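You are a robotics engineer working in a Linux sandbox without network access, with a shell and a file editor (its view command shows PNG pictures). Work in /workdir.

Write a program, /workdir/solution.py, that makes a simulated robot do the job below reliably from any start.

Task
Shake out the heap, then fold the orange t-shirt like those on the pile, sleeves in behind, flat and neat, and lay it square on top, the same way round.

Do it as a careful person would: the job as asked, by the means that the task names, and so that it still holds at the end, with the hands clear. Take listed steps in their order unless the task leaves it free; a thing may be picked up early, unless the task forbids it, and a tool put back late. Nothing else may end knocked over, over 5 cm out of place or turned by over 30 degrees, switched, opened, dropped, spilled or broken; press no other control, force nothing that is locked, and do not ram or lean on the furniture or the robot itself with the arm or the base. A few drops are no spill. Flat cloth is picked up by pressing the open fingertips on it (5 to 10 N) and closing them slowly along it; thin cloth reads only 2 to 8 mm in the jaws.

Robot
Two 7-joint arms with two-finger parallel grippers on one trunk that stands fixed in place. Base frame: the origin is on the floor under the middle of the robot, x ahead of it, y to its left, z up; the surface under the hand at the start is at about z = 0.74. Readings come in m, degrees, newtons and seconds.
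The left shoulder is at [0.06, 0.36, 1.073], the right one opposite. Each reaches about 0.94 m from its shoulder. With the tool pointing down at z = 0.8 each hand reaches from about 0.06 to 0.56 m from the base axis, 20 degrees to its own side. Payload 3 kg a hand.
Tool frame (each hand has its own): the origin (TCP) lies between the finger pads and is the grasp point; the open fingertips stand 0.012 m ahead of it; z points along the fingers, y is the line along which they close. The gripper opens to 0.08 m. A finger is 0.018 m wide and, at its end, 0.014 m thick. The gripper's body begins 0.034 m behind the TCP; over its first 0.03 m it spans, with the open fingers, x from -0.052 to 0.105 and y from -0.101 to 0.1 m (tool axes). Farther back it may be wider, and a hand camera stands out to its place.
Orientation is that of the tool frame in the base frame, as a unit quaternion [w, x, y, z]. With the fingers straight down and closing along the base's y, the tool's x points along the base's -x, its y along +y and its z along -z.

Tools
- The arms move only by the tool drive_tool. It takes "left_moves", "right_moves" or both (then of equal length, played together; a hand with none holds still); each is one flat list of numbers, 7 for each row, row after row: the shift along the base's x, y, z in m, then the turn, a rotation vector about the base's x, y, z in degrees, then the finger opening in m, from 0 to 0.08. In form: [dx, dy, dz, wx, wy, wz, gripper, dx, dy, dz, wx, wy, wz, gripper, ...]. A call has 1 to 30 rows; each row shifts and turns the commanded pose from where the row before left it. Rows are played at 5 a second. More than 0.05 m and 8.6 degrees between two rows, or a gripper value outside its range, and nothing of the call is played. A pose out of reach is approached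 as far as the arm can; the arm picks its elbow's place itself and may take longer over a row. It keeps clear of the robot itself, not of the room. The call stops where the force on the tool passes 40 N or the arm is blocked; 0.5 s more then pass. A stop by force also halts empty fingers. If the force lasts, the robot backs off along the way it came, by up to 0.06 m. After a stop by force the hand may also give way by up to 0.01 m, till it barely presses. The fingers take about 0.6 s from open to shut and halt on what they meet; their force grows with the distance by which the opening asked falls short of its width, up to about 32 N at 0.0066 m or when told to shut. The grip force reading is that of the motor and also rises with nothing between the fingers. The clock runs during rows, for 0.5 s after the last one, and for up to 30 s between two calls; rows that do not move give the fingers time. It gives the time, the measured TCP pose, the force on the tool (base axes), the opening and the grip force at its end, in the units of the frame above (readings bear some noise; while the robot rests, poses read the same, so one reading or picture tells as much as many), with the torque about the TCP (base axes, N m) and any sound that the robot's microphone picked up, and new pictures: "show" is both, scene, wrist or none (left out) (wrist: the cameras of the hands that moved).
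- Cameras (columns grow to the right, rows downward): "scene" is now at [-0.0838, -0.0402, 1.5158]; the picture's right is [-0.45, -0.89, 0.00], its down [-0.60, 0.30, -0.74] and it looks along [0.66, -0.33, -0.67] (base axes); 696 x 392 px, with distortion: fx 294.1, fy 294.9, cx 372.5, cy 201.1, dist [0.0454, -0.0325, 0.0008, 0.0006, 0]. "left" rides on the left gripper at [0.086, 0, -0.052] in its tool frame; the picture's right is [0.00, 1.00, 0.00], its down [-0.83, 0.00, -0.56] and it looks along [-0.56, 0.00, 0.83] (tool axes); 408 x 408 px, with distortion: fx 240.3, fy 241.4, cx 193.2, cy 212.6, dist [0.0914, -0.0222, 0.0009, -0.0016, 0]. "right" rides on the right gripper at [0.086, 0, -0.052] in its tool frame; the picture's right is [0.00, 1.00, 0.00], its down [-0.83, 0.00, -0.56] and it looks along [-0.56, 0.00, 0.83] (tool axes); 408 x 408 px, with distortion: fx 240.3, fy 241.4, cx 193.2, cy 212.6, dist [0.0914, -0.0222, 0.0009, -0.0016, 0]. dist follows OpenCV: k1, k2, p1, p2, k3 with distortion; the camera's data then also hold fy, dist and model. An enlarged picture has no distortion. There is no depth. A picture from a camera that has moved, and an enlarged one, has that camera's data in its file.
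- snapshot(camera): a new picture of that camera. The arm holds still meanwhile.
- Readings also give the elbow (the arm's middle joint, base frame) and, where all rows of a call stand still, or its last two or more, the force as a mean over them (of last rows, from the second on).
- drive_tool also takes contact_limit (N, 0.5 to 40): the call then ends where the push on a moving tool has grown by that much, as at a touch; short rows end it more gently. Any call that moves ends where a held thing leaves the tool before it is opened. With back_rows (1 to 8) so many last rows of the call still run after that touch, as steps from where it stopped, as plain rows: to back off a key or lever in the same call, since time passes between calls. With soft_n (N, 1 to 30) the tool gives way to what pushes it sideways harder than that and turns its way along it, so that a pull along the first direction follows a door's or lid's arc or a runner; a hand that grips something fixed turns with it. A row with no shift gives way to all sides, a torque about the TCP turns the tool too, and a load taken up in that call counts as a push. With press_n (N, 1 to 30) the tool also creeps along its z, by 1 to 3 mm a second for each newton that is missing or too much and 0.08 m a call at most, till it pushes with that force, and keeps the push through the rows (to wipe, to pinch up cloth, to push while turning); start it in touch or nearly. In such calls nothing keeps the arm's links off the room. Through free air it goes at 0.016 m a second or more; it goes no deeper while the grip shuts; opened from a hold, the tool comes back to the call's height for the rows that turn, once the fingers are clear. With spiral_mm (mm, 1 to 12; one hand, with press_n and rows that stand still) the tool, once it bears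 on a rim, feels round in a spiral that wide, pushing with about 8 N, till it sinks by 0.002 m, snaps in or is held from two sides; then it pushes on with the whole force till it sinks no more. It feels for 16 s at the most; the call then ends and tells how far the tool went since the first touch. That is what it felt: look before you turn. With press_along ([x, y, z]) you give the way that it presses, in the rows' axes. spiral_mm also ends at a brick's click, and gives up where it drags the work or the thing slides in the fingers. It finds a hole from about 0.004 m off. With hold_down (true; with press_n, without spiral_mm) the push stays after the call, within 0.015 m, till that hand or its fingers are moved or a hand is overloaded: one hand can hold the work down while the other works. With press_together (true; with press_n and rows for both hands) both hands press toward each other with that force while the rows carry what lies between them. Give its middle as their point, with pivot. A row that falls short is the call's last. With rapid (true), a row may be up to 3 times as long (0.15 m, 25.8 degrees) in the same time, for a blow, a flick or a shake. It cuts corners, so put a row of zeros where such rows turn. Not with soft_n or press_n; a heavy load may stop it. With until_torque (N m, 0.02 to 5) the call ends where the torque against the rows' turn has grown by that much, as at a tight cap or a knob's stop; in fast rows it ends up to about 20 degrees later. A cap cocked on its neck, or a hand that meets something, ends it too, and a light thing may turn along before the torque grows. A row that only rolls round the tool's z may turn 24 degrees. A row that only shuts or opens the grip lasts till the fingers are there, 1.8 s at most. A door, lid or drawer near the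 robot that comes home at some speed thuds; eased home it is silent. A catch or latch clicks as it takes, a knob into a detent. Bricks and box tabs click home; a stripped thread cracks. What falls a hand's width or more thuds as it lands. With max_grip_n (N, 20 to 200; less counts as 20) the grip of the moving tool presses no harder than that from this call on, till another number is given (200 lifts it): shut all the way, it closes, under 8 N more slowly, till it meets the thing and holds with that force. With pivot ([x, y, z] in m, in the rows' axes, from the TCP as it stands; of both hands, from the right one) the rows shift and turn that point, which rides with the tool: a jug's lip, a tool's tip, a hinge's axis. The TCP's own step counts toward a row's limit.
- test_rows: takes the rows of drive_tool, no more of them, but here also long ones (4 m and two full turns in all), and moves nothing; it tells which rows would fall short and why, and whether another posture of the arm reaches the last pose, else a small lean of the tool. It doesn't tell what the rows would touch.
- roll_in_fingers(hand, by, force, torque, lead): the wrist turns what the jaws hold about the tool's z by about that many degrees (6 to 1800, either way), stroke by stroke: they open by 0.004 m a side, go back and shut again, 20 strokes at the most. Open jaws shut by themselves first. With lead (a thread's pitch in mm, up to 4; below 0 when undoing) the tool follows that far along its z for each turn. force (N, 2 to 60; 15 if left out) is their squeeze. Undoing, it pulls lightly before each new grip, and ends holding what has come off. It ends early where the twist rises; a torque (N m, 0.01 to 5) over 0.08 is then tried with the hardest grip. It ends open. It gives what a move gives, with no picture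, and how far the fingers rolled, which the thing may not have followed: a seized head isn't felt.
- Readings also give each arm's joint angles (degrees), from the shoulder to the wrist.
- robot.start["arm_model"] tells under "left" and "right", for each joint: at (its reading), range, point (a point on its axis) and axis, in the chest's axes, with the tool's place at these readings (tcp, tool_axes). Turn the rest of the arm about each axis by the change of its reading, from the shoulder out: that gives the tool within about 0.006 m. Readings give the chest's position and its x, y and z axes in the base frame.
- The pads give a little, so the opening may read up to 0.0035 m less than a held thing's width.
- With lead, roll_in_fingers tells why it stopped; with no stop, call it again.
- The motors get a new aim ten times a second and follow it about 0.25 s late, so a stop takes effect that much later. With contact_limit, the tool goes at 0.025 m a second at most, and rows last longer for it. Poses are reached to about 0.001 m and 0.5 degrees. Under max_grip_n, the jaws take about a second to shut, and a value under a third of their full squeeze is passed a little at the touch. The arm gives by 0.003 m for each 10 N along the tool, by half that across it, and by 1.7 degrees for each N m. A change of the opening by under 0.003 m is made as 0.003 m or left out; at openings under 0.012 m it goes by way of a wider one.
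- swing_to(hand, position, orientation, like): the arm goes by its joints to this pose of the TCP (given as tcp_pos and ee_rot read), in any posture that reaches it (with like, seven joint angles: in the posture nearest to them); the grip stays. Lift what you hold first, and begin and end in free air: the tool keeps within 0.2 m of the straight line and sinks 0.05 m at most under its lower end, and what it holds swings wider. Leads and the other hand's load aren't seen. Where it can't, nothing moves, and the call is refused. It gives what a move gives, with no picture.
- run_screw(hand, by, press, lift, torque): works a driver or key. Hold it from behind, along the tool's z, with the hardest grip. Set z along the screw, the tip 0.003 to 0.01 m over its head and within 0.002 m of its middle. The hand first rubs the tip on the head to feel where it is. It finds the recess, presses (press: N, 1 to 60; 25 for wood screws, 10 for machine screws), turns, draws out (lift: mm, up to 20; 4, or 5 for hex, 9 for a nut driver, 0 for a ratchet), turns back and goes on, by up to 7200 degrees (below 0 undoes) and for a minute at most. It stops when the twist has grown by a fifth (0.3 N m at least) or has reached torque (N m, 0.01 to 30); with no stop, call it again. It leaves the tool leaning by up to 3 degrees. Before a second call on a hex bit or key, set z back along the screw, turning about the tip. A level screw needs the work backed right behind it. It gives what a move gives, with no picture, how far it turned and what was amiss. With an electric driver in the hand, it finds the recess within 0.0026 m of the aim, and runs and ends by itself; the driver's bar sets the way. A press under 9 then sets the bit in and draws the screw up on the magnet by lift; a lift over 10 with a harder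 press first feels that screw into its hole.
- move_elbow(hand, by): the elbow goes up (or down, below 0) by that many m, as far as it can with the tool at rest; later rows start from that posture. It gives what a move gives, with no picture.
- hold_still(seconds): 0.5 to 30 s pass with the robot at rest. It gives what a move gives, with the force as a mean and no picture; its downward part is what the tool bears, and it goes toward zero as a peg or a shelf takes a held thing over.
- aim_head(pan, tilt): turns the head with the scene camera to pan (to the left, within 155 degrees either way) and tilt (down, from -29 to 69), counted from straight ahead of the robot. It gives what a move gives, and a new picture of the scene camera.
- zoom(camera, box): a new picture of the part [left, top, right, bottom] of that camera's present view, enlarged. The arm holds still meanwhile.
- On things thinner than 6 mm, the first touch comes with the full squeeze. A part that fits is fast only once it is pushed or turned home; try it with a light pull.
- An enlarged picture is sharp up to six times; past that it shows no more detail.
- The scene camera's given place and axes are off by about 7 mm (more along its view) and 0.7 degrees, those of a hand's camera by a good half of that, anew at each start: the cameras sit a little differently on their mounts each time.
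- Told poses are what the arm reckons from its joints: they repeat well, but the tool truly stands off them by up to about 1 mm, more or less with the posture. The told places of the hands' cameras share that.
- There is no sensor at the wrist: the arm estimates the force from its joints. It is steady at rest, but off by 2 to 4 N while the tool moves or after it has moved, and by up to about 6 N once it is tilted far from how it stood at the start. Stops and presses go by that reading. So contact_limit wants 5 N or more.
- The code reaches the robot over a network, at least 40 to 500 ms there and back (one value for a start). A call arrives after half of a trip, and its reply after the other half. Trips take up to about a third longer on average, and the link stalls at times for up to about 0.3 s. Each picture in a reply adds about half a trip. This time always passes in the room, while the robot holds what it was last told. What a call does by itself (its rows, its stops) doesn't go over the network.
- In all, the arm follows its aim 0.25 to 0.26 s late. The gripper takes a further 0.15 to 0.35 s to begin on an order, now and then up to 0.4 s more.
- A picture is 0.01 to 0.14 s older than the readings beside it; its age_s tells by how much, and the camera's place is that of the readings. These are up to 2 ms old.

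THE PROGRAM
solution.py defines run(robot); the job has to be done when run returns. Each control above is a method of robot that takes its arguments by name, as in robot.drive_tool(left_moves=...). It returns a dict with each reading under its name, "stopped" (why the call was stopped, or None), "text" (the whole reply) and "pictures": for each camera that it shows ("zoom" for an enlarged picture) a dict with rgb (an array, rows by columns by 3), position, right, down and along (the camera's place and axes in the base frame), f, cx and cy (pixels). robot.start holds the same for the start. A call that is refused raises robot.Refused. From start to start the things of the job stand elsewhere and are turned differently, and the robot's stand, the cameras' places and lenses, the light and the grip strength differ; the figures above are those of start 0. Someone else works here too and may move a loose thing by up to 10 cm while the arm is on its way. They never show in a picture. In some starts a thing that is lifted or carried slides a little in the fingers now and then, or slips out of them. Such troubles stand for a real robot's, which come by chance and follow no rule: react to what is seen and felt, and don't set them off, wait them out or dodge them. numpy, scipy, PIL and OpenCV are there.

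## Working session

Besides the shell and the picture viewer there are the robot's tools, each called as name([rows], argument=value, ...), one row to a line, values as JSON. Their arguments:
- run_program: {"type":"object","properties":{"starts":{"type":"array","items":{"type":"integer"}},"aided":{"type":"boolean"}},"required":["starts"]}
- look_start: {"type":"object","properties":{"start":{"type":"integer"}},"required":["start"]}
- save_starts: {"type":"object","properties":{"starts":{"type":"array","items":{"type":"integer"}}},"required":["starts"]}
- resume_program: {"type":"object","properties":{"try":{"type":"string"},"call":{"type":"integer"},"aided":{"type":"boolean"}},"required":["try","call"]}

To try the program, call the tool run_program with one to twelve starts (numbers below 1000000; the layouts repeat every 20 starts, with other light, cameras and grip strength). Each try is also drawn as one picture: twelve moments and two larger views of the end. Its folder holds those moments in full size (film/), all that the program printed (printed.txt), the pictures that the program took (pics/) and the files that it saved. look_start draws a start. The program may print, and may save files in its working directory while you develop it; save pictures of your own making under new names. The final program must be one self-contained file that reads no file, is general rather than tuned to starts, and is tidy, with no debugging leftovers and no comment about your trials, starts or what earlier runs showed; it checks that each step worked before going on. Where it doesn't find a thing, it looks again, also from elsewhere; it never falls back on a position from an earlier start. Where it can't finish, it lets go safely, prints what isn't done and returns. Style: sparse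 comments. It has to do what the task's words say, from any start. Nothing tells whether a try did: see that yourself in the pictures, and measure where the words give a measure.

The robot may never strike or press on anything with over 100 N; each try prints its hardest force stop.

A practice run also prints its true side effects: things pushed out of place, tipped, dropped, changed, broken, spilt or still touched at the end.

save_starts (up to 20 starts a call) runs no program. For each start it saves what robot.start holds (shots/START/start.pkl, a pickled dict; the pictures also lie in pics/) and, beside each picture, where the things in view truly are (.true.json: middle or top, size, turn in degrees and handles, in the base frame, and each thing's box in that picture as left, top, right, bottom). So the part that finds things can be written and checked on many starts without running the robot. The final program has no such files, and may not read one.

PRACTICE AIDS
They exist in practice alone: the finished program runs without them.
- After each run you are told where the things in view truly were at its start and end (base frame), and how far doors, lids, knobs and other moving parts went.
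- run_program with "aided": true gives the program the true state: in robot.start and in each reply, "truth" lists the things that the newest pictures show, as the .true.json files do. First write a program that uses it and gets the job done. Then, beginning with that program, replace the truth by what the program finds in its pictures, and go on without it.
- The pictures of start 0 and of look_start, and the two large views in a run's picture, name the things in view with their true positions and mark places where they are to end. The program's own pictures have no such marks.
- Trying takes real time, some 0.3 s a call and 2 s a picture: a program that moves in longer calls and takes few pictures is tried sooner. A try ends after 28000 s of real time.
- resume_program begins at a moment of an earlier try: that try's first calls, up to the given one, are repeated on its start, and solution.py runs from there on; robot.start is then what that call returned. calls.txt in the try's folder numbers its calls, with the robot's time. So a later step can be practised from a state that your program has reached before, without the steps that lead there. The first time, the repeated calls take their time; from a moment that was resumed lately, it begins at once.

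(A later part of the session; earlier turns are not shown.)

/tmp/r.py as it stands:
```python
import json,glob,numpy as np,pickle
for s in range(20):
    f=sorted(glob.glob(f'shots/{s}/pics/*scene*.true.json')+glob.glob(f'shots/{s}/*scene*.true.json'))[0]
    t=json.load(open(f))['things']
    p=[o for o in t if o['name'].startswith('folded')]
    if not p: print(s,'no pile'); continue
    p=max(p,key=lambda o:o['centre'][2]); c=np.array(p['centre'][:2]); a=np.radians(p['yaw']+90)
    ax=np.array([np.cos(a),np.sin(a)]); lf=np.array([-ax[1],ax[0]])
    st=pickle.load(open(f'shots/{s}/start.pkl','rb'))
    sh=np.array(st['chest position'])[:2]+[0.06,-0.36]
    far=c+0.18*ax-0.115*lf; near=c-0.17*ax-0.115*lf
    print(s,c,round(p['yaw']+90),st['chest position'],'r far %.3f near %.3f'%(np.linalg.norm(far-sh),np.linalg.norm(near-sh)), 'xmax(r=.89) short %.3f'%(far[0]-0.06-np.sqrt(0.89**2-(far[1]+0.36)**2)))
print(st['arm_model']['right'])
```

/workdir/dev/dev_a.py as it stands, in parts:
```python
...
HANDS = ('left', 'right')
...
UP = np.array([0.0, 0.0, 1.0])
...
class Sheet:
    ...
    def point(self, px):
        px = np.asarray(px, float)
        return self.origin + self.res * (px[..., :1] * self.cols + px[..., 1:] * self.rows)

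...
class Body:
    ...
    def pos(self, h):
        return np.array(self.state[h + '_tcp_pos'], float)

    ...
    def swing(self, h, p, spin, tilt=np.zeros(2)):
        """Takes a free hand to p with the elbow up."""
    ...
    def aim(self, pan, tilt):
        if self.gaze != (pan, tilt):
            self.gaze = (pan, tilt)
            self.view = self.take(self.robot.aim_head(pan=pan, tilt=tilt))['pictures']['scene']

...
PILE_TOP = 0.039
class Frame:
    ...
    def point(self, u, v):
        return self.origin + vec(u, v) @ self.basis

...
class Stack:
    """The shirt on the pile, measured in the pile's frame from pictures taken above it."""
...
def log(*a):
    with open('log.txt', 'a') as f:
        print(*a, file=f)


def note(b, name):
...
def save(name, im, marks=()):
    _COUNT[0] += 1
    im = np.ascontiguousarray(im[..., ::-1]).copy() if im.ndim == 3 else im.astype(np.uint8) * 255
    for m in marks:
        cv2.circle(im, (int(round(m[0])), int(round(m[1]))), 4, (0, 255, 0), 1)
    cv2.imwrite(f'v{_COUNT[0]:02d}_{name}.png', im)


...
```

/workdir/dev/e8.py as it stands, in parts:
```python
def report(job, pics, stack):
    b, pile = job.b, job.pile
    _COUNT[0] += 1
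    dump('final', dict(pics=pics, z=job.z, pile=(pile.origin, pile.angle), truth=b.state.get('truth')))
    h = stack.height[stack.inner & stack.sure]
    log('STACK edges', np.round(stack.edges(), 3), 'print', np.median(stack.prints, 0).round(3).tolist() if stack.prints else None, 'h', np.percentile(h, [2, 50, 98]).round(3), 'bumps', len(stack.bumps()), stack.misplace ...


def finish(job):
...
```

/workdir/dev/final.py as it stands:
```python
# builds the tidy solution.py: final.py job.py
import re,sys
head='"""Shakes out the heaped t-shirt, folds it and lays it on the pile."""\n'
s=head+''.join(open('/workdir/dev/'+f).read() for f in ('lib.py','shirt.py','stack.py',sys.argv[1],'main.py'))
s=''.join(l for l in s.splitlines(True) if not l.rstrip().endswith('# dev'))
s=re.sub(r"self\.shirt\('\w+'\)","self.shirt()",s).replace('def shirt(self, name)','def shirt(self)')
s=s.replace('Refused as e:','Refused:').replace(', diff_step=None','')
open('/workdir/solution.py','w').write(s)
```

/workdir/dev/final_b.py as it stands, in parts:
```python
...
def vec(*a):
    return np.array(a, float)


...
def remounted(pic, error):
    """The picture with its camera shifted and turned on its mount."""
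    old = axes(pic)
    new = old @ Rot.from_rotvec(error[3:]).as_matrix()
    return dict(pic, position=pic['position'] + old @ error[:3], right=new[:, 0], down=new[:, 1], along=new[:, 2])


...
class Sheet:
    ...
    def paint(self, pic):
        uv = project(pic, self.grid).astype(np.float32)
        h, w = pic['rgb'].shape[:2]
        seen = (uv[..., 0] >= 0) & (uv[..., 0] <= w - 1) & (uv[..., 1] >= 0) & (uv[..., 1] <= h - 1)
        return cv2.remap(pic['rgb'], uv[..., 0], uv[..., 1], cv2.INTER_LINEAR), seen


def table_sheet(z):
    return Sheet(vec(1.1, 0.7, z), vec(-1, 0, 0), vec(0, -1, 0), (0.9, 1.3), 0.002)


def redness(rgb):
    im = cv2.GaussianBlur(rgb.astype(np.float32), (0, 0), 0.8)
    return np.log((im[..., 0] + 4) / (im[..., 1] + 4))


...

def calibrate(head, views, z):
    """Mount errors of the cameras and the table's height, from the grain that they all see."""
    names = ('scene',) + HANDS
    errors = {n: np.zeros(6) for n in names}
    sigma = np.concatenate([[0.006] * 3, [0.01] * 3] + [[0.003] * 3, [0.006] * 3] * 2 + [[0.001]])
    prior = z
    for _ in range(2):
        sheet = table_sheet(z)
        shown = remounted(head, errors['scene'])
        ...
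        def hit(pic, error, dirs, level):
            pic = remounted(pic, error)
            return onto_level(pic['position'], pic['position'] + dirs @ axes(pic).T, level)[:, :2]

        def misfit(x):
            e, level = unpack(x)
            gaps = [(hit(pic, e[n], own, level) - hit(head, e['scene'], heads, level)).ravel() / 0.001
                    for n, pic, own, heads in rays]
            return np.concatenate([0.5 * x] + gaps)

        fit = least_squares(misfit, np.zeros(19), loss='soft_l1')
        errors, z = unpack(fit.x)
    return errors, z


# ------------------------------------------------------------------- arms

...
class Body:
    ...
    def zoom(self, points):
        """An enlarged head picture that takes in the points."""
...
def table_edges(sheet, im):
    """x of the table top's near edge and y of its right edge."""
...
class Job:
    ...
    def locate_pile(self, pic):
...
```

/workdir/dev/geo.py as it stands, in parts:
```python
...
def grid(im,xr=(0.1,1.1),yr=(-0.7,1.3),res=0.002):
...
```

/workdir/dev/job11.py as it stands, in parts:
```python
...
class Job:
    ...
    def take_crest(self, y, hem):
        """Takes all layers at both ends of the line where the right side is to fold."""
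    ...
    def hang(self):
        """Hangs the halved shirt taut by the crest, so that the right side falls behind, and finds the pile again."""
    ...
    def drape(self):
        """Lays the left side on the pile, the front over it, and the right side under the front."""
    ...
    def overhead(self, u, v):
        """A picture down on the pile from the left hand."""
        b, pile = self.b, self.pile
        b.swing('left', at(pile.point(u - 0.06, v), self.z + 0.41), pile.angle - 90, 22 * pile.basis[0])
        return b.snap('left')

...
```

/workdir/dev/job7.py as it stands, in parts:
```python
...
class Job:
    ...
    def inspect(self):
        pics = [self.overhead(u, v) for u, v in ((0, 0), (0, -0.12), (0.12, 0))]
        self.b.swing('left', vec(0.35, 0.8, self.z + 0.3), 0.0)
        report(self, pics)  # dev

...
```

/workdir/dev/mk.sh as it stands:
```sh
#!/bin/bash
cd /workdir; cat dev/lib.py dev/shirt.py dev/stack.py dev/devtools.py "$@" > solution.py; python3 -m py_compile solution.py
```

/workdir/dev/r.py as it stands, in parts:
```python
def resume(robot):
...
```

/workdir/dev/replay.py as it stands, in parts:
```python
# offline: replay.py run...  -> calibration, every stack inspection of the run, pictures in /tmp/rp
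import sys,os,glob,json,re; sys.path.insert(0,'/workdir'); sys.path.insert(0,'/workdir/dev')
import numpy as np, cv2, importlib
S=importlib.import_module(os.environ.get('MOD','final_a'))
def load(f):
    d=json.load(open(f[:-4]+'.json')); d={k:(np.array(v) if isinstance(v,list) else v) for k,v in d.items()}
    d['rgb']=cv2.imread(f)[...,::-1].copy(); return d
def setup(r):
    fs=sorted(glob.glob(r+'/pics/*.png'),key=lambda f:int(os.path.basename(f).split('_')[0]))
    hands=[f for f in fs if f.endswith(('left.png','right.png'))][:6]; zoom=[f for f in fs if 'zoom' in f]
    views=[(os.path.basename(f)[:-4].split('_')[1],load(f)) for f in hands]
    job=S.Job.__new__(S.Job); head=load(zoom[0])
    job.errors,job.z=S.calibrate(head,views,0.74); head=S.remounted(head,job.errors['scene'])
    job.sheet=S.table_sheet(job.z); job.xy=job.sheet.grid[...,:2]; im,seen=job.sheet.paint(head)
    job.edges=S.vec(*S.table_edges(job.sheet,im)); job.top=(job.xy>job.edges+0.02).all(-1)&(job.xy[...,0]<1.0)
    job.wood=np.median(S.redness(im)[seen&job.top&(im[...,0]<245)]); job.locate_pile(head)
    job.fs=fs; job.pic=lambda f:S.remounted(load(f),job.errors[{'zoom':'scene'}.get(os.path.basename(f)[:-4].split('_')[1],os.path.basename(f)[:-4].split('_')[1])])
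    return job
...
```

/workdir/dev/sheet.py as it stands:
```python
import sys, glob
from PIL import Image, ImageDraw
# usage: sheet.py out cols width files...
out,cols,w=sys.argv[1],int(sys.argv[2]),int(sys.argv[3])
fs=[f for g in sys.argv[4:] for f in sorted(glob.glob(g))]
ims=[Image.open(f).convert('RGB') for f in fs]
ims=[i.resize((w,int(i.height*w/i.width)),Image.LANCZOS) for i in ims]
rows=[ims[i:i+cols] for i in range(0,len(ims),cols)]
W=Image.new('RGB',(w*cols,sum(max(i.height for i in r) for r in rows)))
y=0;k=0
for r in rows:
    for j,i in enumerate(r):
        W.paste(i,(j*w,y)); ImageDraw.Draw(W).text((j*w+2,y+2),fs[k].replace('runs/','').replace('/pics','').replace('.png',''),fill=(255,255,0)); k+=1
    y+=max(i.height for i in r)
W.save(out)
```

View /tmp/s.png

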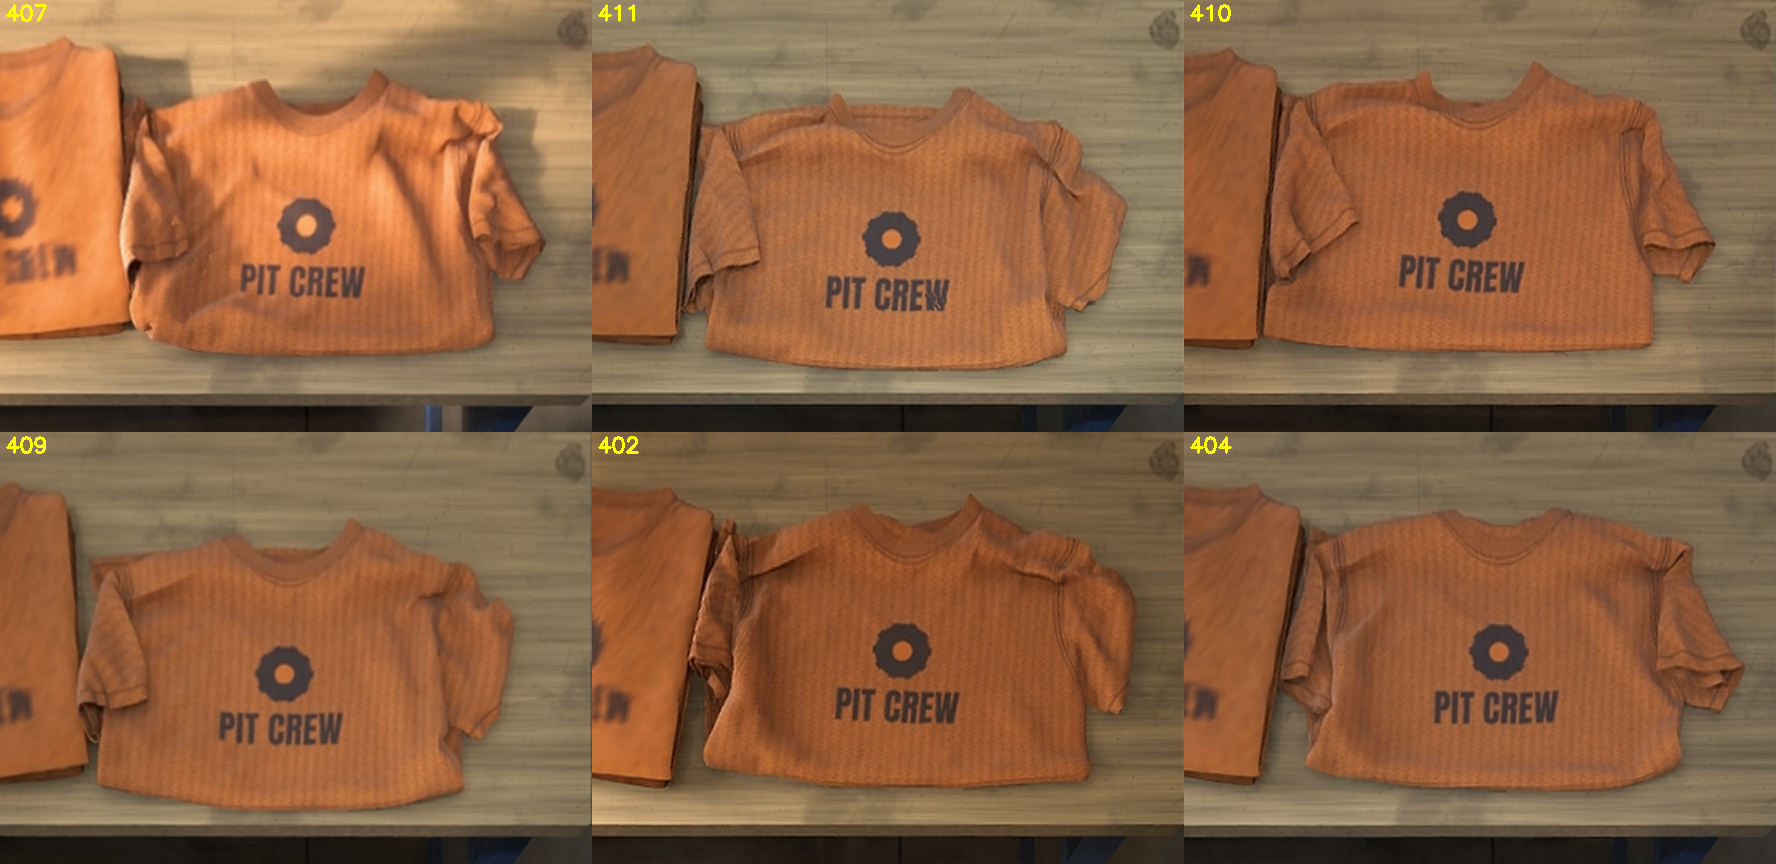

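```bash
cd /workdir; python3 - <<'E'
p='dev/lib.py'
s=open(p).read()
old=s[s.index("def calibrate("):s.index("# ------------------------------------------------------------------- arms")]
print(old)
E
cat > /tmp/cal2.py <<'E'
import sys,os; os.environ['MOD']='final_b'; sys.path.insert(0,'/workdir/dev')
from replay import *
from final_b import *
import inspect
src=inspect.getsource(S.calibrate).replace("return errors, z","return errors, z, fit")
exec(src.replace('def calibrate','def c0'))
exec(src.replace('def calibrate','def c1').replace("return np.concatenate([0.5 * x] + gaps)","g=np.concatenate(gaps); return np.append(0.5*x, np.sign(g)*np.sqrt(2*np.hypot(1,g)-2))").replace(", loss='soft_l1'",""))
exec(src.replace('def calibrate','def c2').replace("return np.concatenate([0.5 * x] + gaps)","g=np.concatenate(gaps); return np.append(x, g/(1+g*g)**0.25)").replace(", loss='soft_l1'",""))
exec(src.replace('def calibrate','def c3').replace("return np.concatenate([0.5 * x] + gaps)","g=np.concatenate(gaps); return np.append(2*x, g/(1+g*g)**0.25)").replace(", loss='soft_l1'",""))
for r in sys.argv[1:]:
    fs=sorted(glob.glob(r+'/pics/*.png'),key=lambda f:int(os.path.basename(f).split('_')[0]))
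    hands=[f for f in fs if f.endswith(('left.png','right.png'))][:6]; zoom=[f for f in fs if 'zoom' in f]
    views=[(os.path.basename(f)[:-4].split('_')[1],load(f)) for f in hands]; head=load(zoom[0]); out=r[5:]+'\n'
    for c in (c0,c1,c2,c3):
        e,z,fit=c(head,views,0.74)
        job=S.Job.__new__(S.Job); job.errors,job.z=e,z; h=S.remounted(head,e['scene'])
        job.sheet=S.table_sheet(job.z); job.xy=job.sheet.grid[...,:2]; im,seen=job.sheet.paint(h)
        job.edges=S.vec(*S.table_edges(job.sheet,im)); job.top=(job.xy>job.edges+0.02).all(-1)&(job.xy[...,0]<1.0)
        job.wood=np.median(S.redness(im)[seen&job.top&(im[...,0]<245)]); job.locate_pile(h)
        out+=f"  {c.__name__} z {z:.4f} med {np.median(abs(fit.fun[19:])):.2f} p90 {np.percentile(abs(fit.fun[19:]),90):.2f} maxx {abs(fit.x).max():.1f} nfev {fit.nfev} pile {job.pile.origin.round(4)} {job.pile.angle:.2f}\n"
    print(out,end='')
E
ls -d runs/030_* runs/023_* | OMP_NUM_THREADS=1 xargs -P 6 -n 1 python3 /tmp/cal2.py
```

```text
def calibrate(head, views, z):
    """Mount errors of the cameras and the table's height, from the grain that they all see."""
    names = ('scene',) + HANDS
    errors = {n: np.zeros(6) for n in names}
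    sigma = np.concatenate([[0.006] * 3, [0.01] * 3] + [[0.003] * 3, [0.006] * 3] * 2 + [[0.001]])
    prior = z
    for _ in range(2):
        sheet = table_sheet(z)
        shown = remounted(head, errors['scene'])
        grain = wood_grain(sheet, shown)
        rays = []
        for name, pic in views:
            fixed = remounted(pic, errors[name])
            pairs = grain_matches(sheet, wood_grain(sheet, fixed), grain)
            if len(pairs):
                rays.append((name, pic, (pairs[:, 0] - fixed['position']) @ axes(fixed),
                             (pairs[:, 1] - shown['position']) @ axes(shown)))

        def unpack(x):
            x = x * sigma
            return {n: x[6 * i:6 * i + 6] for i, n in enumerate(names)}, prior + x[-1]

        def hit(pic, error, dirs, level):
            pic = remounted(pic, error)
            return onto_level(pic['position'], pic['position'] + dirs @ axes(pic).T, level)[:, :2]

        def misfit(x):
            e, level = unpack(x)
            gaps = [(hit(pic, e[n], own, level) - hit(head, e['scene'], heads, level)).ravel() / 0.001
                    for n, pic, own, heads in rays]
            return np.concatenate([0.5 * x] + gaps)

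        fit = least_squares(misfit, np.zeros(19), loss='soft_l1')
        errors, z = unpack(fit.x)
    log('calibration', [len(r[2]) for r in rays], np.median(abs(fit.fun[19:])).round(2), round(z, 4), {n: e.round(4).tolist() for n, e in errors.items()})  # dev
    return errors, z



023_start184
  c0 z 0.7400 med 0.27 p90 1.19 maxx 1.5 nfev 14 pile [0.5857 0.362 ] -8.97
  c1 z 0.7400 med 0.27 p90 1.05 maxx 1.5 nfev 10 pile [0.5857 0.362 ] -8.97
  c2 z 0.7402 med 0.26 p90 0.94 maxx 1.4 nfev 12 pile [0.5858 0.362 ] -8.97
  c3 z 0.7402 med 0.26 p90 0.93 maxx 1.4 nfev 12 pile [0.5859 0.362 ] -8.97
023_start121
  c0 z 0.7388 med 0.37 p90 1.39 maxx 1.9 nfev 13 pile [0.5952 0.3644] -11.22
  c1 z 0.7389 med 0.37 p90 1.19 maxx 1.9 nfev 10 pile [0.5952 0.3644] -11.25
  c2 z 0.7397 med 0.35 p90 1.08 maxx 1.9 nfev 12 pile [0.5952 0.3643] -11.21
  c3 z 0.7399 med 0.35 p90 1.08 maxx 1.8 nfev 12 pile [0.5953 0.3643] -11.19
023_start163
  c0 z 0.7417 med 0.48 p90 2.53 maxx 1.8 nfev 12 pile [0.5713 0.3342] -4.62
  c1 z 0.7413 med 0.47 p90 1.85 maxx 1.7 nfev 11 pile [0.5713 0.3342] -4.62
  c2 z 0.7402 med 0.45 p90 1.53 maxx 1.4 nfev 12 pile [0.5713 0.3342] -4.63
  c3 z 0.7400 med 0.45 p90 1.56 maxx 1.3 nfev 12 pile [0.5712 0.3341] -4.62
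023_start205
  c0 z 0.7395 med 0.31 p90 1.87 maxx 1.6 nfev 22 pile [0.5801 0.359 ] 0.57
  c1 z 0.7395 med 0.31 p90 1.50 maxx 1.6 nfev 12 pile [0.5801 0.359 ] 0.57
  c2 z 0.7396 med 0.30 p90 1.29 maxx 1.6 nfev 15 pile [0.5802 0.3589] 0.56
  c3 z 0.7396 med 0.30 p90 1.29 maxx 1.6 nfev 14 pile [0.5801 0.3589] 0.55
023_start100
  c0 z 0.7411 med 0.33 p90 1.83 maxx 2.5 nfev 12 pile [0.5824 0.3696] -5.72
  c1 z 0.7413 med 0.33 p90 1.48 maxx 2.4 nfev 12 pile [0.5823 0.3696] -5.77
  c2 z 0.7412 med 0.31 p90 1.27 maxx 2.4 nfev 14 pile [0.5824 0.3695] -5.73
  c3 z 0.7411 med 0.31 p90 1.31 maxx 2.3 nfev 14 pile [0.5824 0.3696] -5.71
023_start142
  c0 z 0.7400 med 0.30 p90 1.19 maxx 1.6 nfev 12 pile [0.5842 0.3595] -9.32
  c1 z 0.7400 med 0.29 p90 1.06 maxx 1.6 nfev 10 pile [0.5842 0.3595] -9.32
  c2 z 0.7399 med 0.29 p90 0.97 maxx 1.6 nfev 12 pile [0.5842 0.3595] -9.31
  c3 z 0.7399 med 0.28 p90 0.96 maxx 1.6 nfev 12 pile [0.5842 0.3595] -9.32
023_start226
  c0 z 0.7400 med 0.37 p90 1.85 maxx 1.2 nfev 11 pile [0.5801 0.3806] 6.87
  c1 z 0.7400 med 0.37 p90 1.48 maxx 1.2 nfev 10 pile [0.5801 0.3806] 6.87
  c2 z 0.7398 med 0.35 p90 1.27 maxx 1.3 nfev 12 pile [0.5802 0.3807] 6.87
  c3 z 0.7398 med 0.36 p90 1.28 maxx 1.3 nfev 12 pile [0.5801 0.3806] 6.87
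023_start268
  c0 z 0.7405 med 0.37 p90 1.66 maxx 1.9 nfev 16 pile [0.5763 0.3902] 4.90
  c1 z 0.7406 med 0.36 p90 1.37 maxx 1.9 nfev 11 pile [0.5763 0.3902] 4.90
  c2 z 0.7404 med 0.35 p90 1.21 maxx 1.9 nfev 13 pile [0.5763 0.3902] 4.93
  c3 z 0.7404 med 0.35 p90 1.21 maxx 1.9 nfev 14 pile [0.5763 0.3903] 4.92
023_start247
  c0 z 0.7407 med 0.34 p90 1.73 maxx 1.6 nfev 11 pile [0.5852 0.3359] 3.76
  c1 z 0.7407 med 0.34 p90 1.41 maxx 1.6 nfev 11 pile [0.5852 0.3359] 3.76
  c2 z 0.7404 med 0.31 p90 1.25 maxx 1.6 nfev 13 pile [0.5852 0.3359] 3.75
  c3 z 0.7404 med 0.31 p90 1.25 maxx 1.6 nfev 13 pile [0.5853 0.3359] 3.75
023_start310
  c0 z 0.7385 med 0.26 p90 1.02 maxx 1.7 nfev 17 pile [0.5846 0.3835] -4.14
  c1 z 0.7387 med 0.26 p90 0.92 maxx 1.6 nfev 11 pile [0.5846 0.3835] -4.14
  c2 z 0.7395 med 0.25 p90 0.86 maxx 1.5 nfev 14 pile [0.5845 0.3835] -4.13
  c3 z 0.7396 med 0.25 p90 0.86 maxx 1.5 nfev 14 pile [0.5845 0.3834] -4.13
023_start289
  c0 z 0.7403 med 0.32 p90 1.84 maxx 2.0 nfev 15 pile [0.5681 0.391 ] 5.60
  c1 z 0.7402 med 0.31 p90 1.48 maxx 2.0 nfev 11 pile [0.5681 0.391 ] 5.60
  c2 z 0.7398 med 0.30 p90 1.27 maxx 1.9 nfev 13 pile [0.5682 0.391 ] 5.62
  c3 z 0.7397 med 0.30 p90 1.28 maxx 1.8 nfev 13 pile [0.5681 0.391 ] 5.62
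023_start331
  c0 z 0.7398 med 0.23 p90 1.01 maxx 2.6 nfev 13 pile [0.5889 0.3689] -4.23
  c1 z 0.7398 med 0.23 p90 0.92 maxx 2.6 nfev 10 pile [0.5889 0.3689] -4.23
  c2 z 0.7398 med 0.21 p90 0.83 maxx 2.5 nfev 12 pile [0.5888 0.3688] -4.25
  c3 z 0.7398 med 0.21 p90 0.83 maxx 2.5 nfev 12 pile [0.5888 0.3686] -4.27
030_start401
  c0 z 0.7389 med 0.48 p90 1.66 maxx 3.0 nfev 19 pile [0.595  0.3621] -10.77
  c1 z 0.7395 med 0.47 p90 1.37 maxx 2.8 nfev 10 pile [0.595  0.3621] -10.80
  c2 z 0.7404 med 0.44 p90 1.20 maxx 2.6 nfev 13 pile [0.5951 0.3622] -10.78
  c3 z 0.7406 med 0.44 p90 1.21 maxx 2.5 nfev 13 pile [0.5951 0.3623] -10.77
030_start402
  c0 z 0.7405 med 0.25 p90 1.08 maxx 2.8 nfev 12 pile [0.5836 0.3556] -8.89
  c1 z 0.7408 med 0.25 p90 0.97 maxx 2.7 nfev 10 pile [0.5836 0.3556] -8.89
  c2 z 0.7407 med 0.24 p90 0.89 maxx 2.7 nfev 12 pile [0.5836 0.3556] -8.87
  c3 z 0.7406 med 0.24 p90 0.88 maxx 2.7 nfev 12 pile [0.5836 0.3556] -8.85
030_start400
  c0 z 0.7366 med 0.28 p90 1.40 maxx 3.4 nfev 12 pile [0.5831 0.3693] -4.83
  c1 z 0.7379 med 0.28 p90 1.20 maxx 2.1 nfev 10 pile [0.5831 0.3693] -4.83
  c2 z 0.7390 med 0.27 p90 1.07 maxx 2.0 nfev 11 pile [0.5831 0.3692] -4.90
  c3 z 0.7392 med 0.27 p90 1.08 maxx 2.0 nfev 11 pile [0.583  0.3692] -4.96
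030_start404
  c0 z 0.7398 med 0.28 p90 1.21 maxx 2.2 nfev 12 pile [0.5873 0.3641] -8.92
  c1 z 0.7400 med 0.28 p90 1.07 maxx 2.2 nfev 10 pile [0.5873 0.3641] -8.92
  c2 z 0.7402 med 0.27 p90 0.96 maxx 2.1 nfev 12 pile [0.5874 0.3641] -8.92
  c3 z 0.7402 med 0.27 p90 0.96 maxx 2.1 nfev 12 pile [0.5874 0.3641] -8.92
030_start403
  c0 z 0.7384 med 0.51 p90 1.79 maxx 1.7 nfev 12 pile [0.5716 0.3375] -5.25
  c1 z 0.7387 med 0.50 p90 1.45 maxx 1.7 nfev 10 pile [0.5716 0.3375] -5.25
  c2 z 0.7398 med 0.48 p90 1.27 maxx 1.8 nfev 13 pile [0.5716 0.3374] -5.26
  c3 z 0.7399 med 0.47 p90 1.28 maxx 1.8 nfev 13 pile [0.5716 0.3372] -5.17
030_start405
  c0 z 0.7396 med 0.29 p90 1.16 maxx 1.5 nfev 13 pile [0.5803 0.3592] 0.54
  c1 z 0.7395 med 0.28 p90 1.03 maxx 1.5 nfev 9 pile [0.5803 0.3592] 0.54
  c2 z 0.7393 med 0.28 p90 0.99 maxx 1.5 nfev 11 pile [0.5803 0.3592] 0.57
  c3 z 0.7392 med 0.28 p90 0.99 maxx 1.4 nfev 11 pile [0.5803 0.3592] 0.53
030_start406
  c0 z 0.7401 med 0.20 p90 0.93 maxx 1.7 nfev 16 pile [0.5782 0.3821] 6.80
  c1 z 0.7402 med 0.20 p90 0.86 maxx 1.7 nfev 13 pile [0.5782 0.3821] 6.80
  c2 z 0.7401 med 0.19 p90 0.80 maxx 1.7 nfev 14 pile [0.5782 0.382 ] 6.80
  c3 z 0.7401 med 0.19 p90 0.81 maxx 1.7 nfev 14 pile [0.5782 0.382 ] 6.81
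030_start411
  c0 z 0.7389 med 0.29 p90 1.37 maxx 1.2 nfev 18 pile [0.5882 0.3681] -4.17
  c1 z 0.7390 med 0.28 p90 1.18 maxx 1.3 nfev 11 pile [0.5882 0.3681] -4.17
  c2 z 0.7393 med 0.28 p90 1.07 maxx 1.3 nfev 13 pile [0.5882 0.3681] -4.17
  c3 z 0.7394 med 0.28 p90 1.06 maxx 1.3 nfev 13 pile [0.5882 0.3681] -4.17
030_start407
  c0 z 0.7400 med 0.32 p90 1.38 maxx 1.6 nfev 14 pile [0.5865 0.334 ] 3.50
  c1 z 0.7400 med 0.31 p90 1.19 maxx 1.6 nfev 10 pile [0.5865 0.334 ] 3.50
  c2 z 0.7399 med 0.30 p90 1.10 maxx 1.6 nfev 15 pile [0.5865 0.3339] 3.54
  c3 z 0.7399 med 0.31 p90 1.11 maxx 1.6 nfev 13 pile [0.5865 0.3338] 3.60
030_start409
  c0 z 0.7388 med 0.39 p90 1.63 maxx 1.9 nfev 13 pile [0.5691 0.3918] 5.71
  c1 z 0.7389 med 0.38 p90 1.35 maxx 1.9 nfev 10 pile [0.5691 0.3918] 5.71
  c2 z 0.7396 med 0.37 p90 1.18 maxx 2.1 nfev 12 pile [0.5691 0.3917] 5.72
  c3 z 0.7397 med 0.37 p90 1.19 maxx 2.1 nfev 12 pile [0.569  0.3916] 5.73
030_start408
  c0 z 0.6955 med 0.46 p90 1.97 maxx 44.5 nfev 19 pile [0.5791 0.3911] 4.70
  c1 z 0.7353 med 0.50 p90 1.65 maxx 4.7 nfev 11 pile [0.5791 0.3912] 4.73
  c2 z 0.7392 med 0.46 p90 1.45 maxx 1.8 nfev 14 pile [0.5791 0.3911] 4.69
  c3 z 0.7398 med 0.46 p90 1.44 maxx 1.7 nfev 14 pile [0.5791 0.3911] 4.71
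030_start410
  c0 z 0.7413 med 0.27 p90 1.40 maxx 1.7 nfev 13 pile [0.584  0.3821] -4.04
  c1 z 0.7411 med 0.27 p90 1.21 maxx 1.7 nfev 11 pile [0.584  0.3821] -4.04
  c2 z 0.7402 med 0.26 p90 1.05 maxx 1.7 nfev 13 pile [0.584  0.3821] -4.04
  c3 z 0.7400 med 0.26 p90 1.05 maxx 1.7 nfev 13 pile [0.5839 0.3821] -4.00
```

```bash
cd /workdir; python3 - <<'E'
p='dev/lib.py'
s=open(p).read()
s=s.replace("""            gaps = [(hit(pic, e[n], own, level) - hit(head, e['scene'], heads, level)).ravel() / 0.001
                    for n, pic, own, heads in rays]
            return np.concatenate([0.5 * x] + gaps)

        fit = least_squares(misfit, np.zeros(19), loss='soft_l1')
""","""            gaps = [(hit(pic, e[n], own, level) - hit(head, e['scene'], heads, level)).ravel() / 0.001
                    for n, pic, own, heads in rays]
            return np.concatenate([2 * x] + [gap / (1 + gap ** 2) ** 0.25 for gap in gaps])

        fit = least_squares(misfit, np.zeros(19))
""")
open(p,'w').write(s)
E
python3 dev/final.py job11.py; cp solution.py dev/final_c.py; diff dev/final_b.py dev/final_c.py; ls /tmp/rp/023_*_last.png | wc -l; python3 dev/sheet.py /tmp/s.png 6 300 /tmp/rp/023_*_last.png; ls runs/02[0129]_*/v*_final.png | wc -l;  python3 dev/sheet.py /tmp/s2.png 6 300 $(for d in runs/02[0129]_*; do ls $d/v*_final.png 2>/dev/null| tail -1; done)
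```

```text
215c215
<             return np.concatenate([0.5 * x] + gaps)
---
>             return np.concatenate([2 * x] + [gap / (1 + gap ** 2) ** 0.25 for gap in gaps])
217c217
<         fit = least_squares(misfit, np.zeros(19), loss='soft_l1')
---
>         fit = least_squares(misfit, np.zeros(19))
11
23
```

View /tmp/s.png

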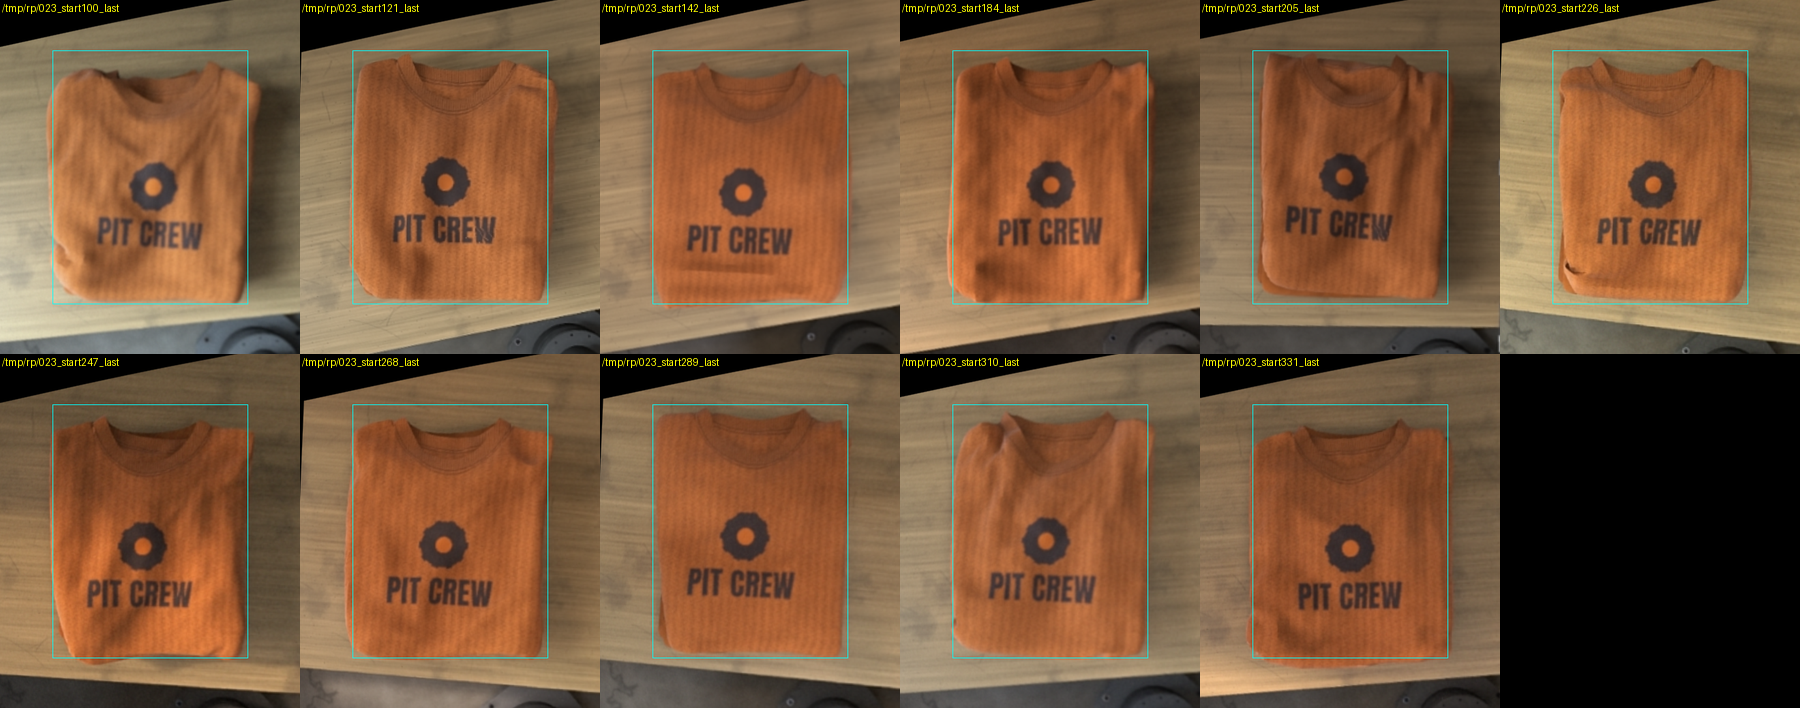

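View /tmp/s2.png

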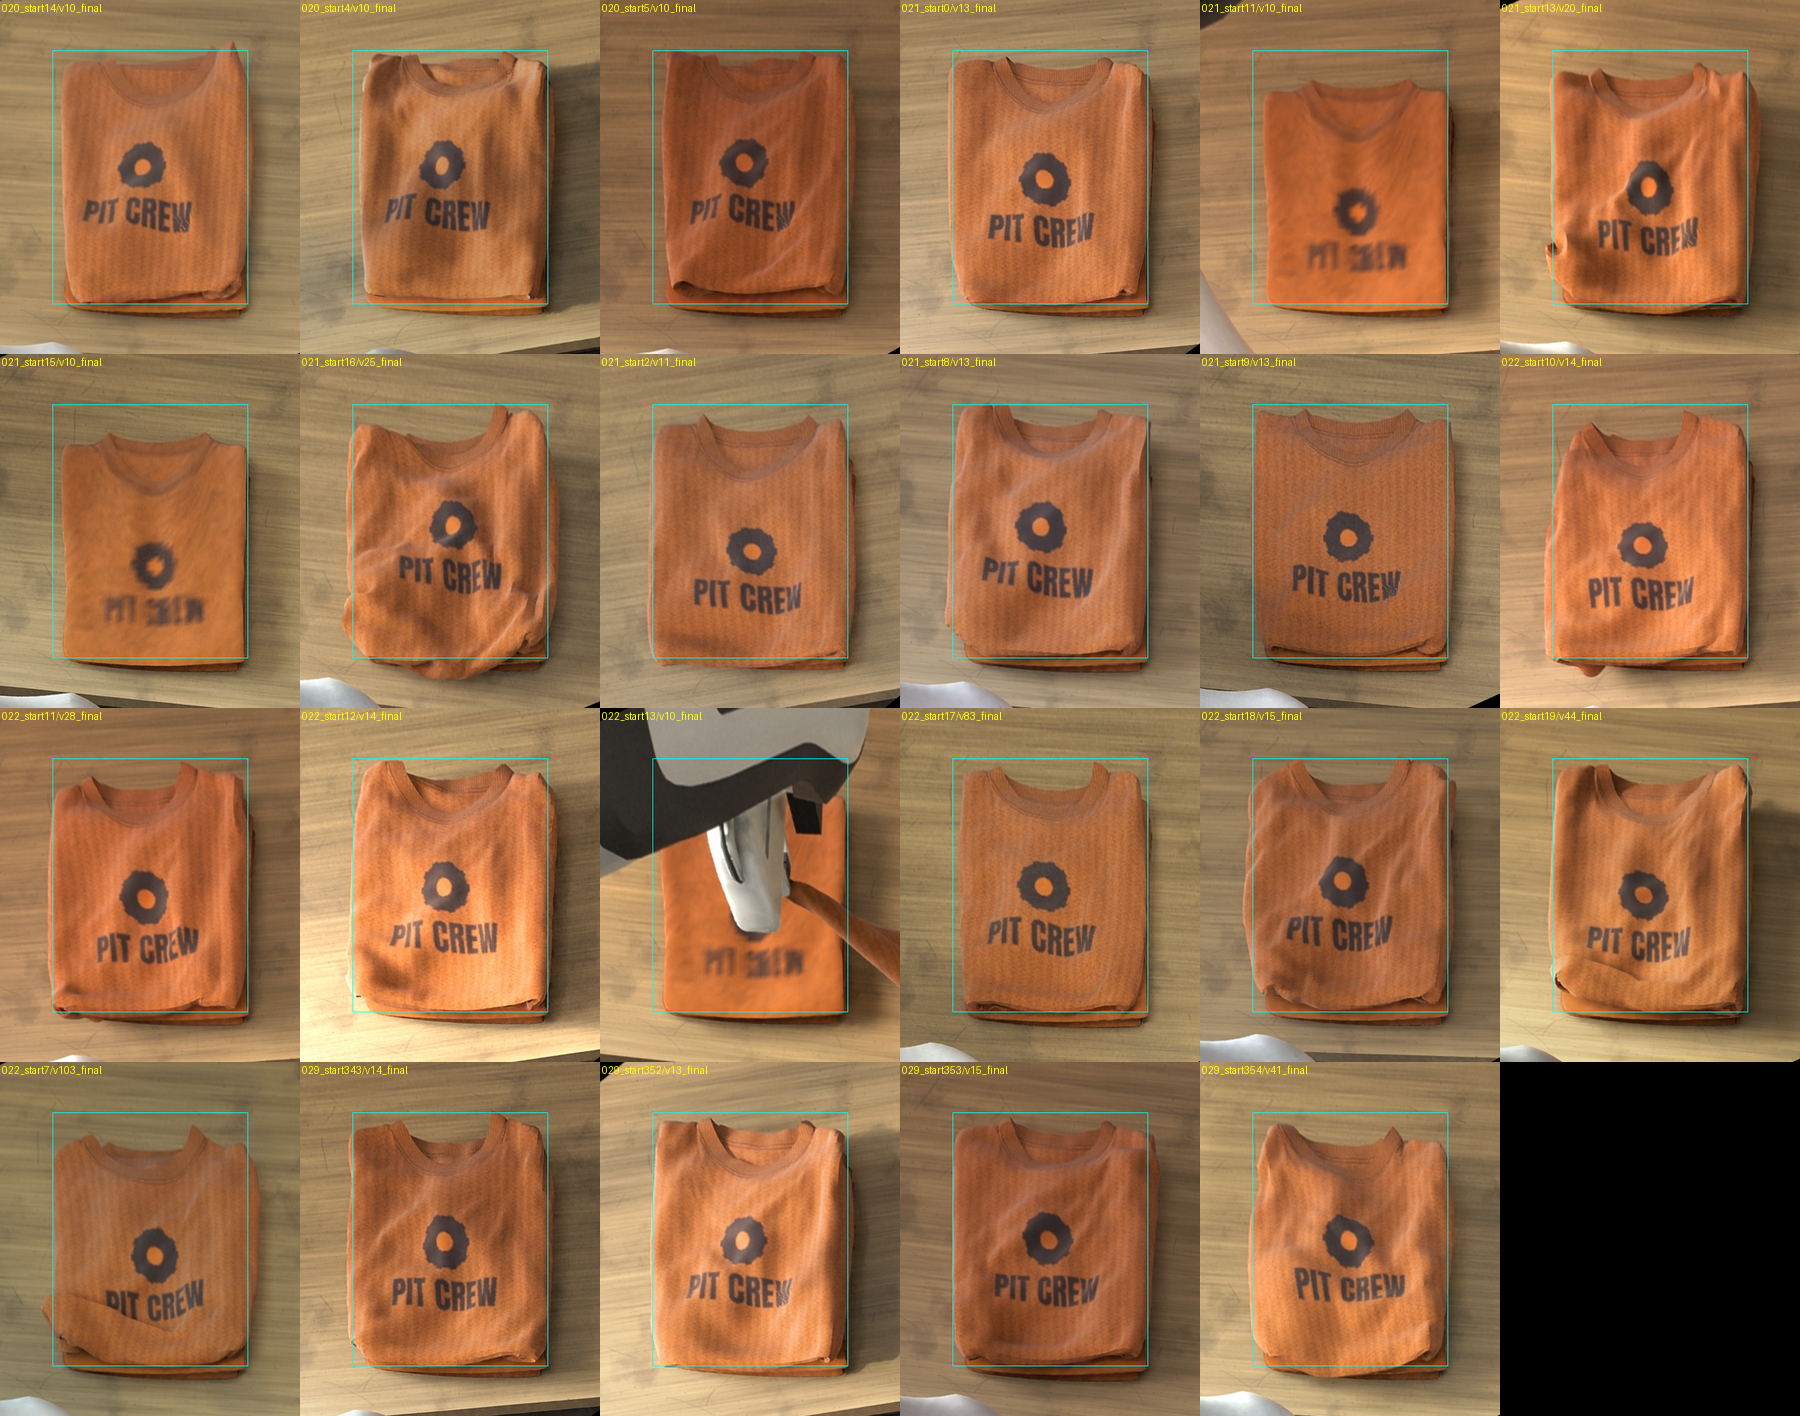

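```bash
cd /workdir; cat dev/mkresume2.py; echo ----; cat dev/e10.py; echo ----; cat dev/e8.py; echo ----; cat dev/devtools.py; echo; cat dev/r.py | cut -c1-300
```

```text
import sys; sys.path.insert(0,'/workdir/dev')
from replay import *
j=setup(sys.argv[1])
print(f'''

def resume(robot):
    job = Job(robot)
    job.b.errors = {{n: vec(*e) for n, e in {({n:e.round(5).tolist() for n,e in j.errors.items()})}.items()}}
    job.z, job.wood = {float(j.z)}, {float(j.wood)}
    job.sheet = table_sheet(job.z)
    job.xy = job.sheet.grid[..., :2]
    job.edges = vec(*{j.edges.tolist()})
    job.top = (job.xy > job.edges + 0.02).all(-1) & (job.xy[..., 0] < 1.0)
    job.pile = Frame(vec(*{j.pile.origin.tolist()}), {float(j.pile.angle)})
    job.pile_y = {float(j.pile_y)}
    job.spot = vec(*{j.spot.tolist()})
    job.pile_mask = np.zeros(job.top.shape, np.uint8)
    cv2.fillPoly(job.pile_mask, [np.int32({S.outline(j.pile_mask)[::12].astype(int).tolist()})], 1)
    job.pile_mask = job.pile_mask > 0
    return job
''')
----


def run(robot):
    job = resume(robot)
    job.b.aim(0, 45)
    job.face_up = True

    def first():
        del job.shake_out
    job.shake_out = first
    attempts(job, 0, 1)
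----


def report(job, pics, stack):
    b, pile = job.b, job.pile
    _COUNT[0] += 1
    dump('final', dict(pics=pics, z=job.z, pile=(pile.origin, pile.angle), truth=b.state.get('truth')))
    h = stack.height[stack.inner & stack.sure]
    log('STACK edges', np.round(stack.edges(), 3), 'print', np.median(stack.prints, 0).round(3).tolist() if stack.prints else None, 'h', np.percentile(h, [2, 50, 98]).round(3), 'bumps', len(stack.bumps()), stack.misplaced(), stack.uneven())


def finish(job):
    b, pile = job.b, job.pile
    b.aim(30, 45)
    sheet = Sheet(at(pile.point(0.22, 0.26), job.z + 0.052), at(-pile.basis[1], 0), at(-pile.basis[0], 0), (0.52, 0.44), 0.001)
    im = sheet.paint(b.zoom(sheet.point([[0, 0], [440, 0], [0, 520], [440, 520]])))[0].copy()
    cv2.rectangle(im, (220 - 143, 260 - 186), (220 + 143, 260 + 186), (0, 255, 255), 1)
    save('final', im)
    if b.state.get('truth'):
        t = truth(b)
        log('RESULT', {k: pile.local(np.array(t[k])[..., :2]).round(3).tolist() for k in ('corners', 'own_corners', 'neck')}, 'top', round(t['top_z'] - 0.779, 3))


def attempts(job, first=0, count=5):
    import traceback
    placed = 0
    try:
        for attempt in range(first, count):
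            try:
                if attempt:
                    job.start_over()
                job.fold()
                break
            except Retry as why:
                note(job.b, f'RETRY {why}')
                placed += job.on_pile
                if placed == 2:
                    break
        finish(job)
    except Exception:
        log(traceback.format_exc())


def run(robot):
    job = Job(robot)
    log('layout', layout(robot))
    job.survey()
    attempts(job)
----
import pickle as _pickle
_COUNT = [0]


def log(*a):
    with open('log.txt', 'a') as f:
        print(*a, file=f)


def note(b, name):
    s = b.state
    t = [o for o in s.get('truth', []) if o['name'] == 'orange t-shirt']
    log(f"[{s['time']}] {name}: " + ' '.join(f"{h[0]} {b.pos(h).round(3).tolist()} o={s[h + '_opening']}" for h in HANDS))
    log('      joints', [round(v) for v in s['left_joint angles']], [round(v) for v in s['right_joint angles']], 'force', s['left_force'], s['right_force'])
    if t:
        log('      truth', t[0]['own_corners'], 'neck', t[0]['neck'], 'open', t[0]['lies_open'], 'top', t[0]['top_z'])


def truth(b):
    return [o for o in b.state['truth'] if o['name'] == 'orange t-shirt'][0]


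def save(name, im, marks=()):
    _COUNT[0] += 1
    im = np.ascontiguousarray(im[..., ::-1]).copy() if im.ndim == 3 else im.astype(np.uint8) * 255
    for m in marks:
        cv2.circle(im, (int(round(m[0])), int(round(m[1]))), 4, (0, 255, 0), 1)
    cv2.imwrite(f'v{_COUNT[0]:02d}_{name}.png', im)


def dump(name, thing):
    with open(f'd{_COUNT[0]:02d}_{name}.pkl', 'wb') as f:
        _pickle.dump(thing, f)


def layout(robot):
    known = {(0.626, 0.276): 0, (0.63, 0.231): 1, (0.671, 0.183): 2, (0.632, 0.175): 3, (0.622, 0.307): 4, (0.536, 0.215): 5, (0.63, 0.29): 6, (0.502, 0.202): 7, (0.643, 0.211): 8, (0.667, 0.194): 9, (0.549, 0.239): 10, (0.501, 0.201): 11, (0.651, 0.236): 12, (0.626, 0.188): 13, (0.643, 0.265): 14, (0.526, 0.224): 15, (0.532, 0.154): 16, (0.536, 0.258): 17, (0.594, 0.209): 18, (0.623, 0.243): 19}
    p = vec(*robot.start['left_tcp_pos'][:2])
    return known[min(known, key=lambda k: norm(vec(*k) - p))]



def resume(robot):
    job = Job(robot)
    job.b.errors = {n: vec(*e) for n, e in {'scene': [-0.00313, 0.00481, -0.00279, -0.0069, 0.00409, 0.00389], 'left': [-0.00121, -0.00189, -0.0054, 0.00401, -0.00077, 0.00438], 'right': [-0.0019, 0.00116, -0.0007, -0.00696, 0.00399, 0.00314]}.items()}
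    job.z, job.wood = 0.7416555966415037, 0.1809508502483368
    job.sheet = table_sheet(job.z)
    job.xy = job.sheet.grid[..., :2]
    job.edges = vec(*[0.3490000000000001, -0.3800000000000001])
    job.top = (job.xy > job.edges + 0.02).all(-1) & (job.xy[..., 0] < 1.0)
    job.pile = Frame(vec(*[0.571328086168842, 0.3342309271829208]), -4.616035104565475)
    job.pile_y = 0.18019901263686855
    job.spot = vec(*[0.4690000000000001, 0.0001990126368685563])
    job.pile_mask = np.zeros(job.top.shape, np.uint8)
    cv2.fillPoly(job.pile_mask, [np.int32([[147, 158], [135, 166], [123, 165], [111, 166], [105, 177], [103, 189], [102, 201], [102, 213], [101, 225], [101, 237], [101, 249], [101, 261], [100, 273], [99, 285], [97, 297], [96, 309], [95, 321], [96, 333], [107, 340], [119, 343], [131, 345], [143, 347]
    job.pile_mask = job.pile_mask > 0
    return job
```

```bash
cd /workdir; MOD=final_b python3 dev/mkresume2.py runs/030_start407 > dev/r.py; cat > dev/e11.py <<'E'


def shot(job, name, pan=25, tilt=35):
    b = job.b
    b.aim(pan, tilt)
    m = (b.pos('left') + b.pos('right')) / 2
    pts = [job.pile.point(u, v).tolist() + [job.z] for u in (-0.25, 0.22) for v in (-0.24, 0.22)] + [b.pos(h) + 0.05 * UP for h in HANDS]
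    save(name, b.zoom(np.array(pts))['rgb'])
    note(b, name)


def run(robot):
    import traceback
    job = resume(robot)
    b = job.b
    b.aim(0, 45)
    try:
        job.take_crest(float(np.clip(job.pile_y - 0.235, -0.035, 0.01)), 0.704)
        job.hang()
        old = job.carry

        def carry(*stops, **k):
            for s in stops:
                old(s, **k)
                shot(job, 'drape')
        job.carry = carry
        job.drape()
        pics = [job.overhead(u, v) for u, v in ((-0.11, 0), (0, -0.12), (0.12, 0), (0, 0.1))]
        report(job, pics, Stack(job.pile, job.z + PILE_TOP, pics))
        b.swing('left', vec(0.35, 0.8, job.z + 0.3), 0.0)
        finish(job)
    except Exception:
        log(traceback.format_exc())
E
bash dev/mk.sh dev/job11.py dev/e8.py dev/r.py dev/e11.py
```

```text
(no output)
```

resume_program(try="030_start407", call=57, aided=true)

```text
start 407: the program ran to its end; ended at 193 s after 42 calls; force stops 1, the hardest at 40 N; side effects: none; picture: runs/031_start407/film.png
truly, at the start (base frame, m): orange t-shirt middle [0.648, -0.213, 0.784], its own corners (two of the hem, then the upper outer ends) [[0.742, -0.205, 0.743], [0.638, -0.231, 0.742], [0.729, -0.088, 0.752], [0.717, -0.272, 0.741]], the middle of its top edge [0.539, -0.181, 0.744], 12% lying open; folded orange t-shirt middle [0.588, 0.334, 0.769], turned -86.0 degrees; folded orange t-shirt middle [0.603, 0.343, 0.749], turned -89.0 degrees
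truly, at the end (base frame, m): orange t-shirt middle [0.556, 0.332, 0.794], its own corners (two of the hem, then the upper outer ends) [[0.66, 0.326, 0.782], [0.709, 0.26, 0.781], [0.644, 0.363, 0.791], [0.605, 0.279, 0.785]], the middle of its top edge [0.73, 0.346, 0.781], 27% lying open
```

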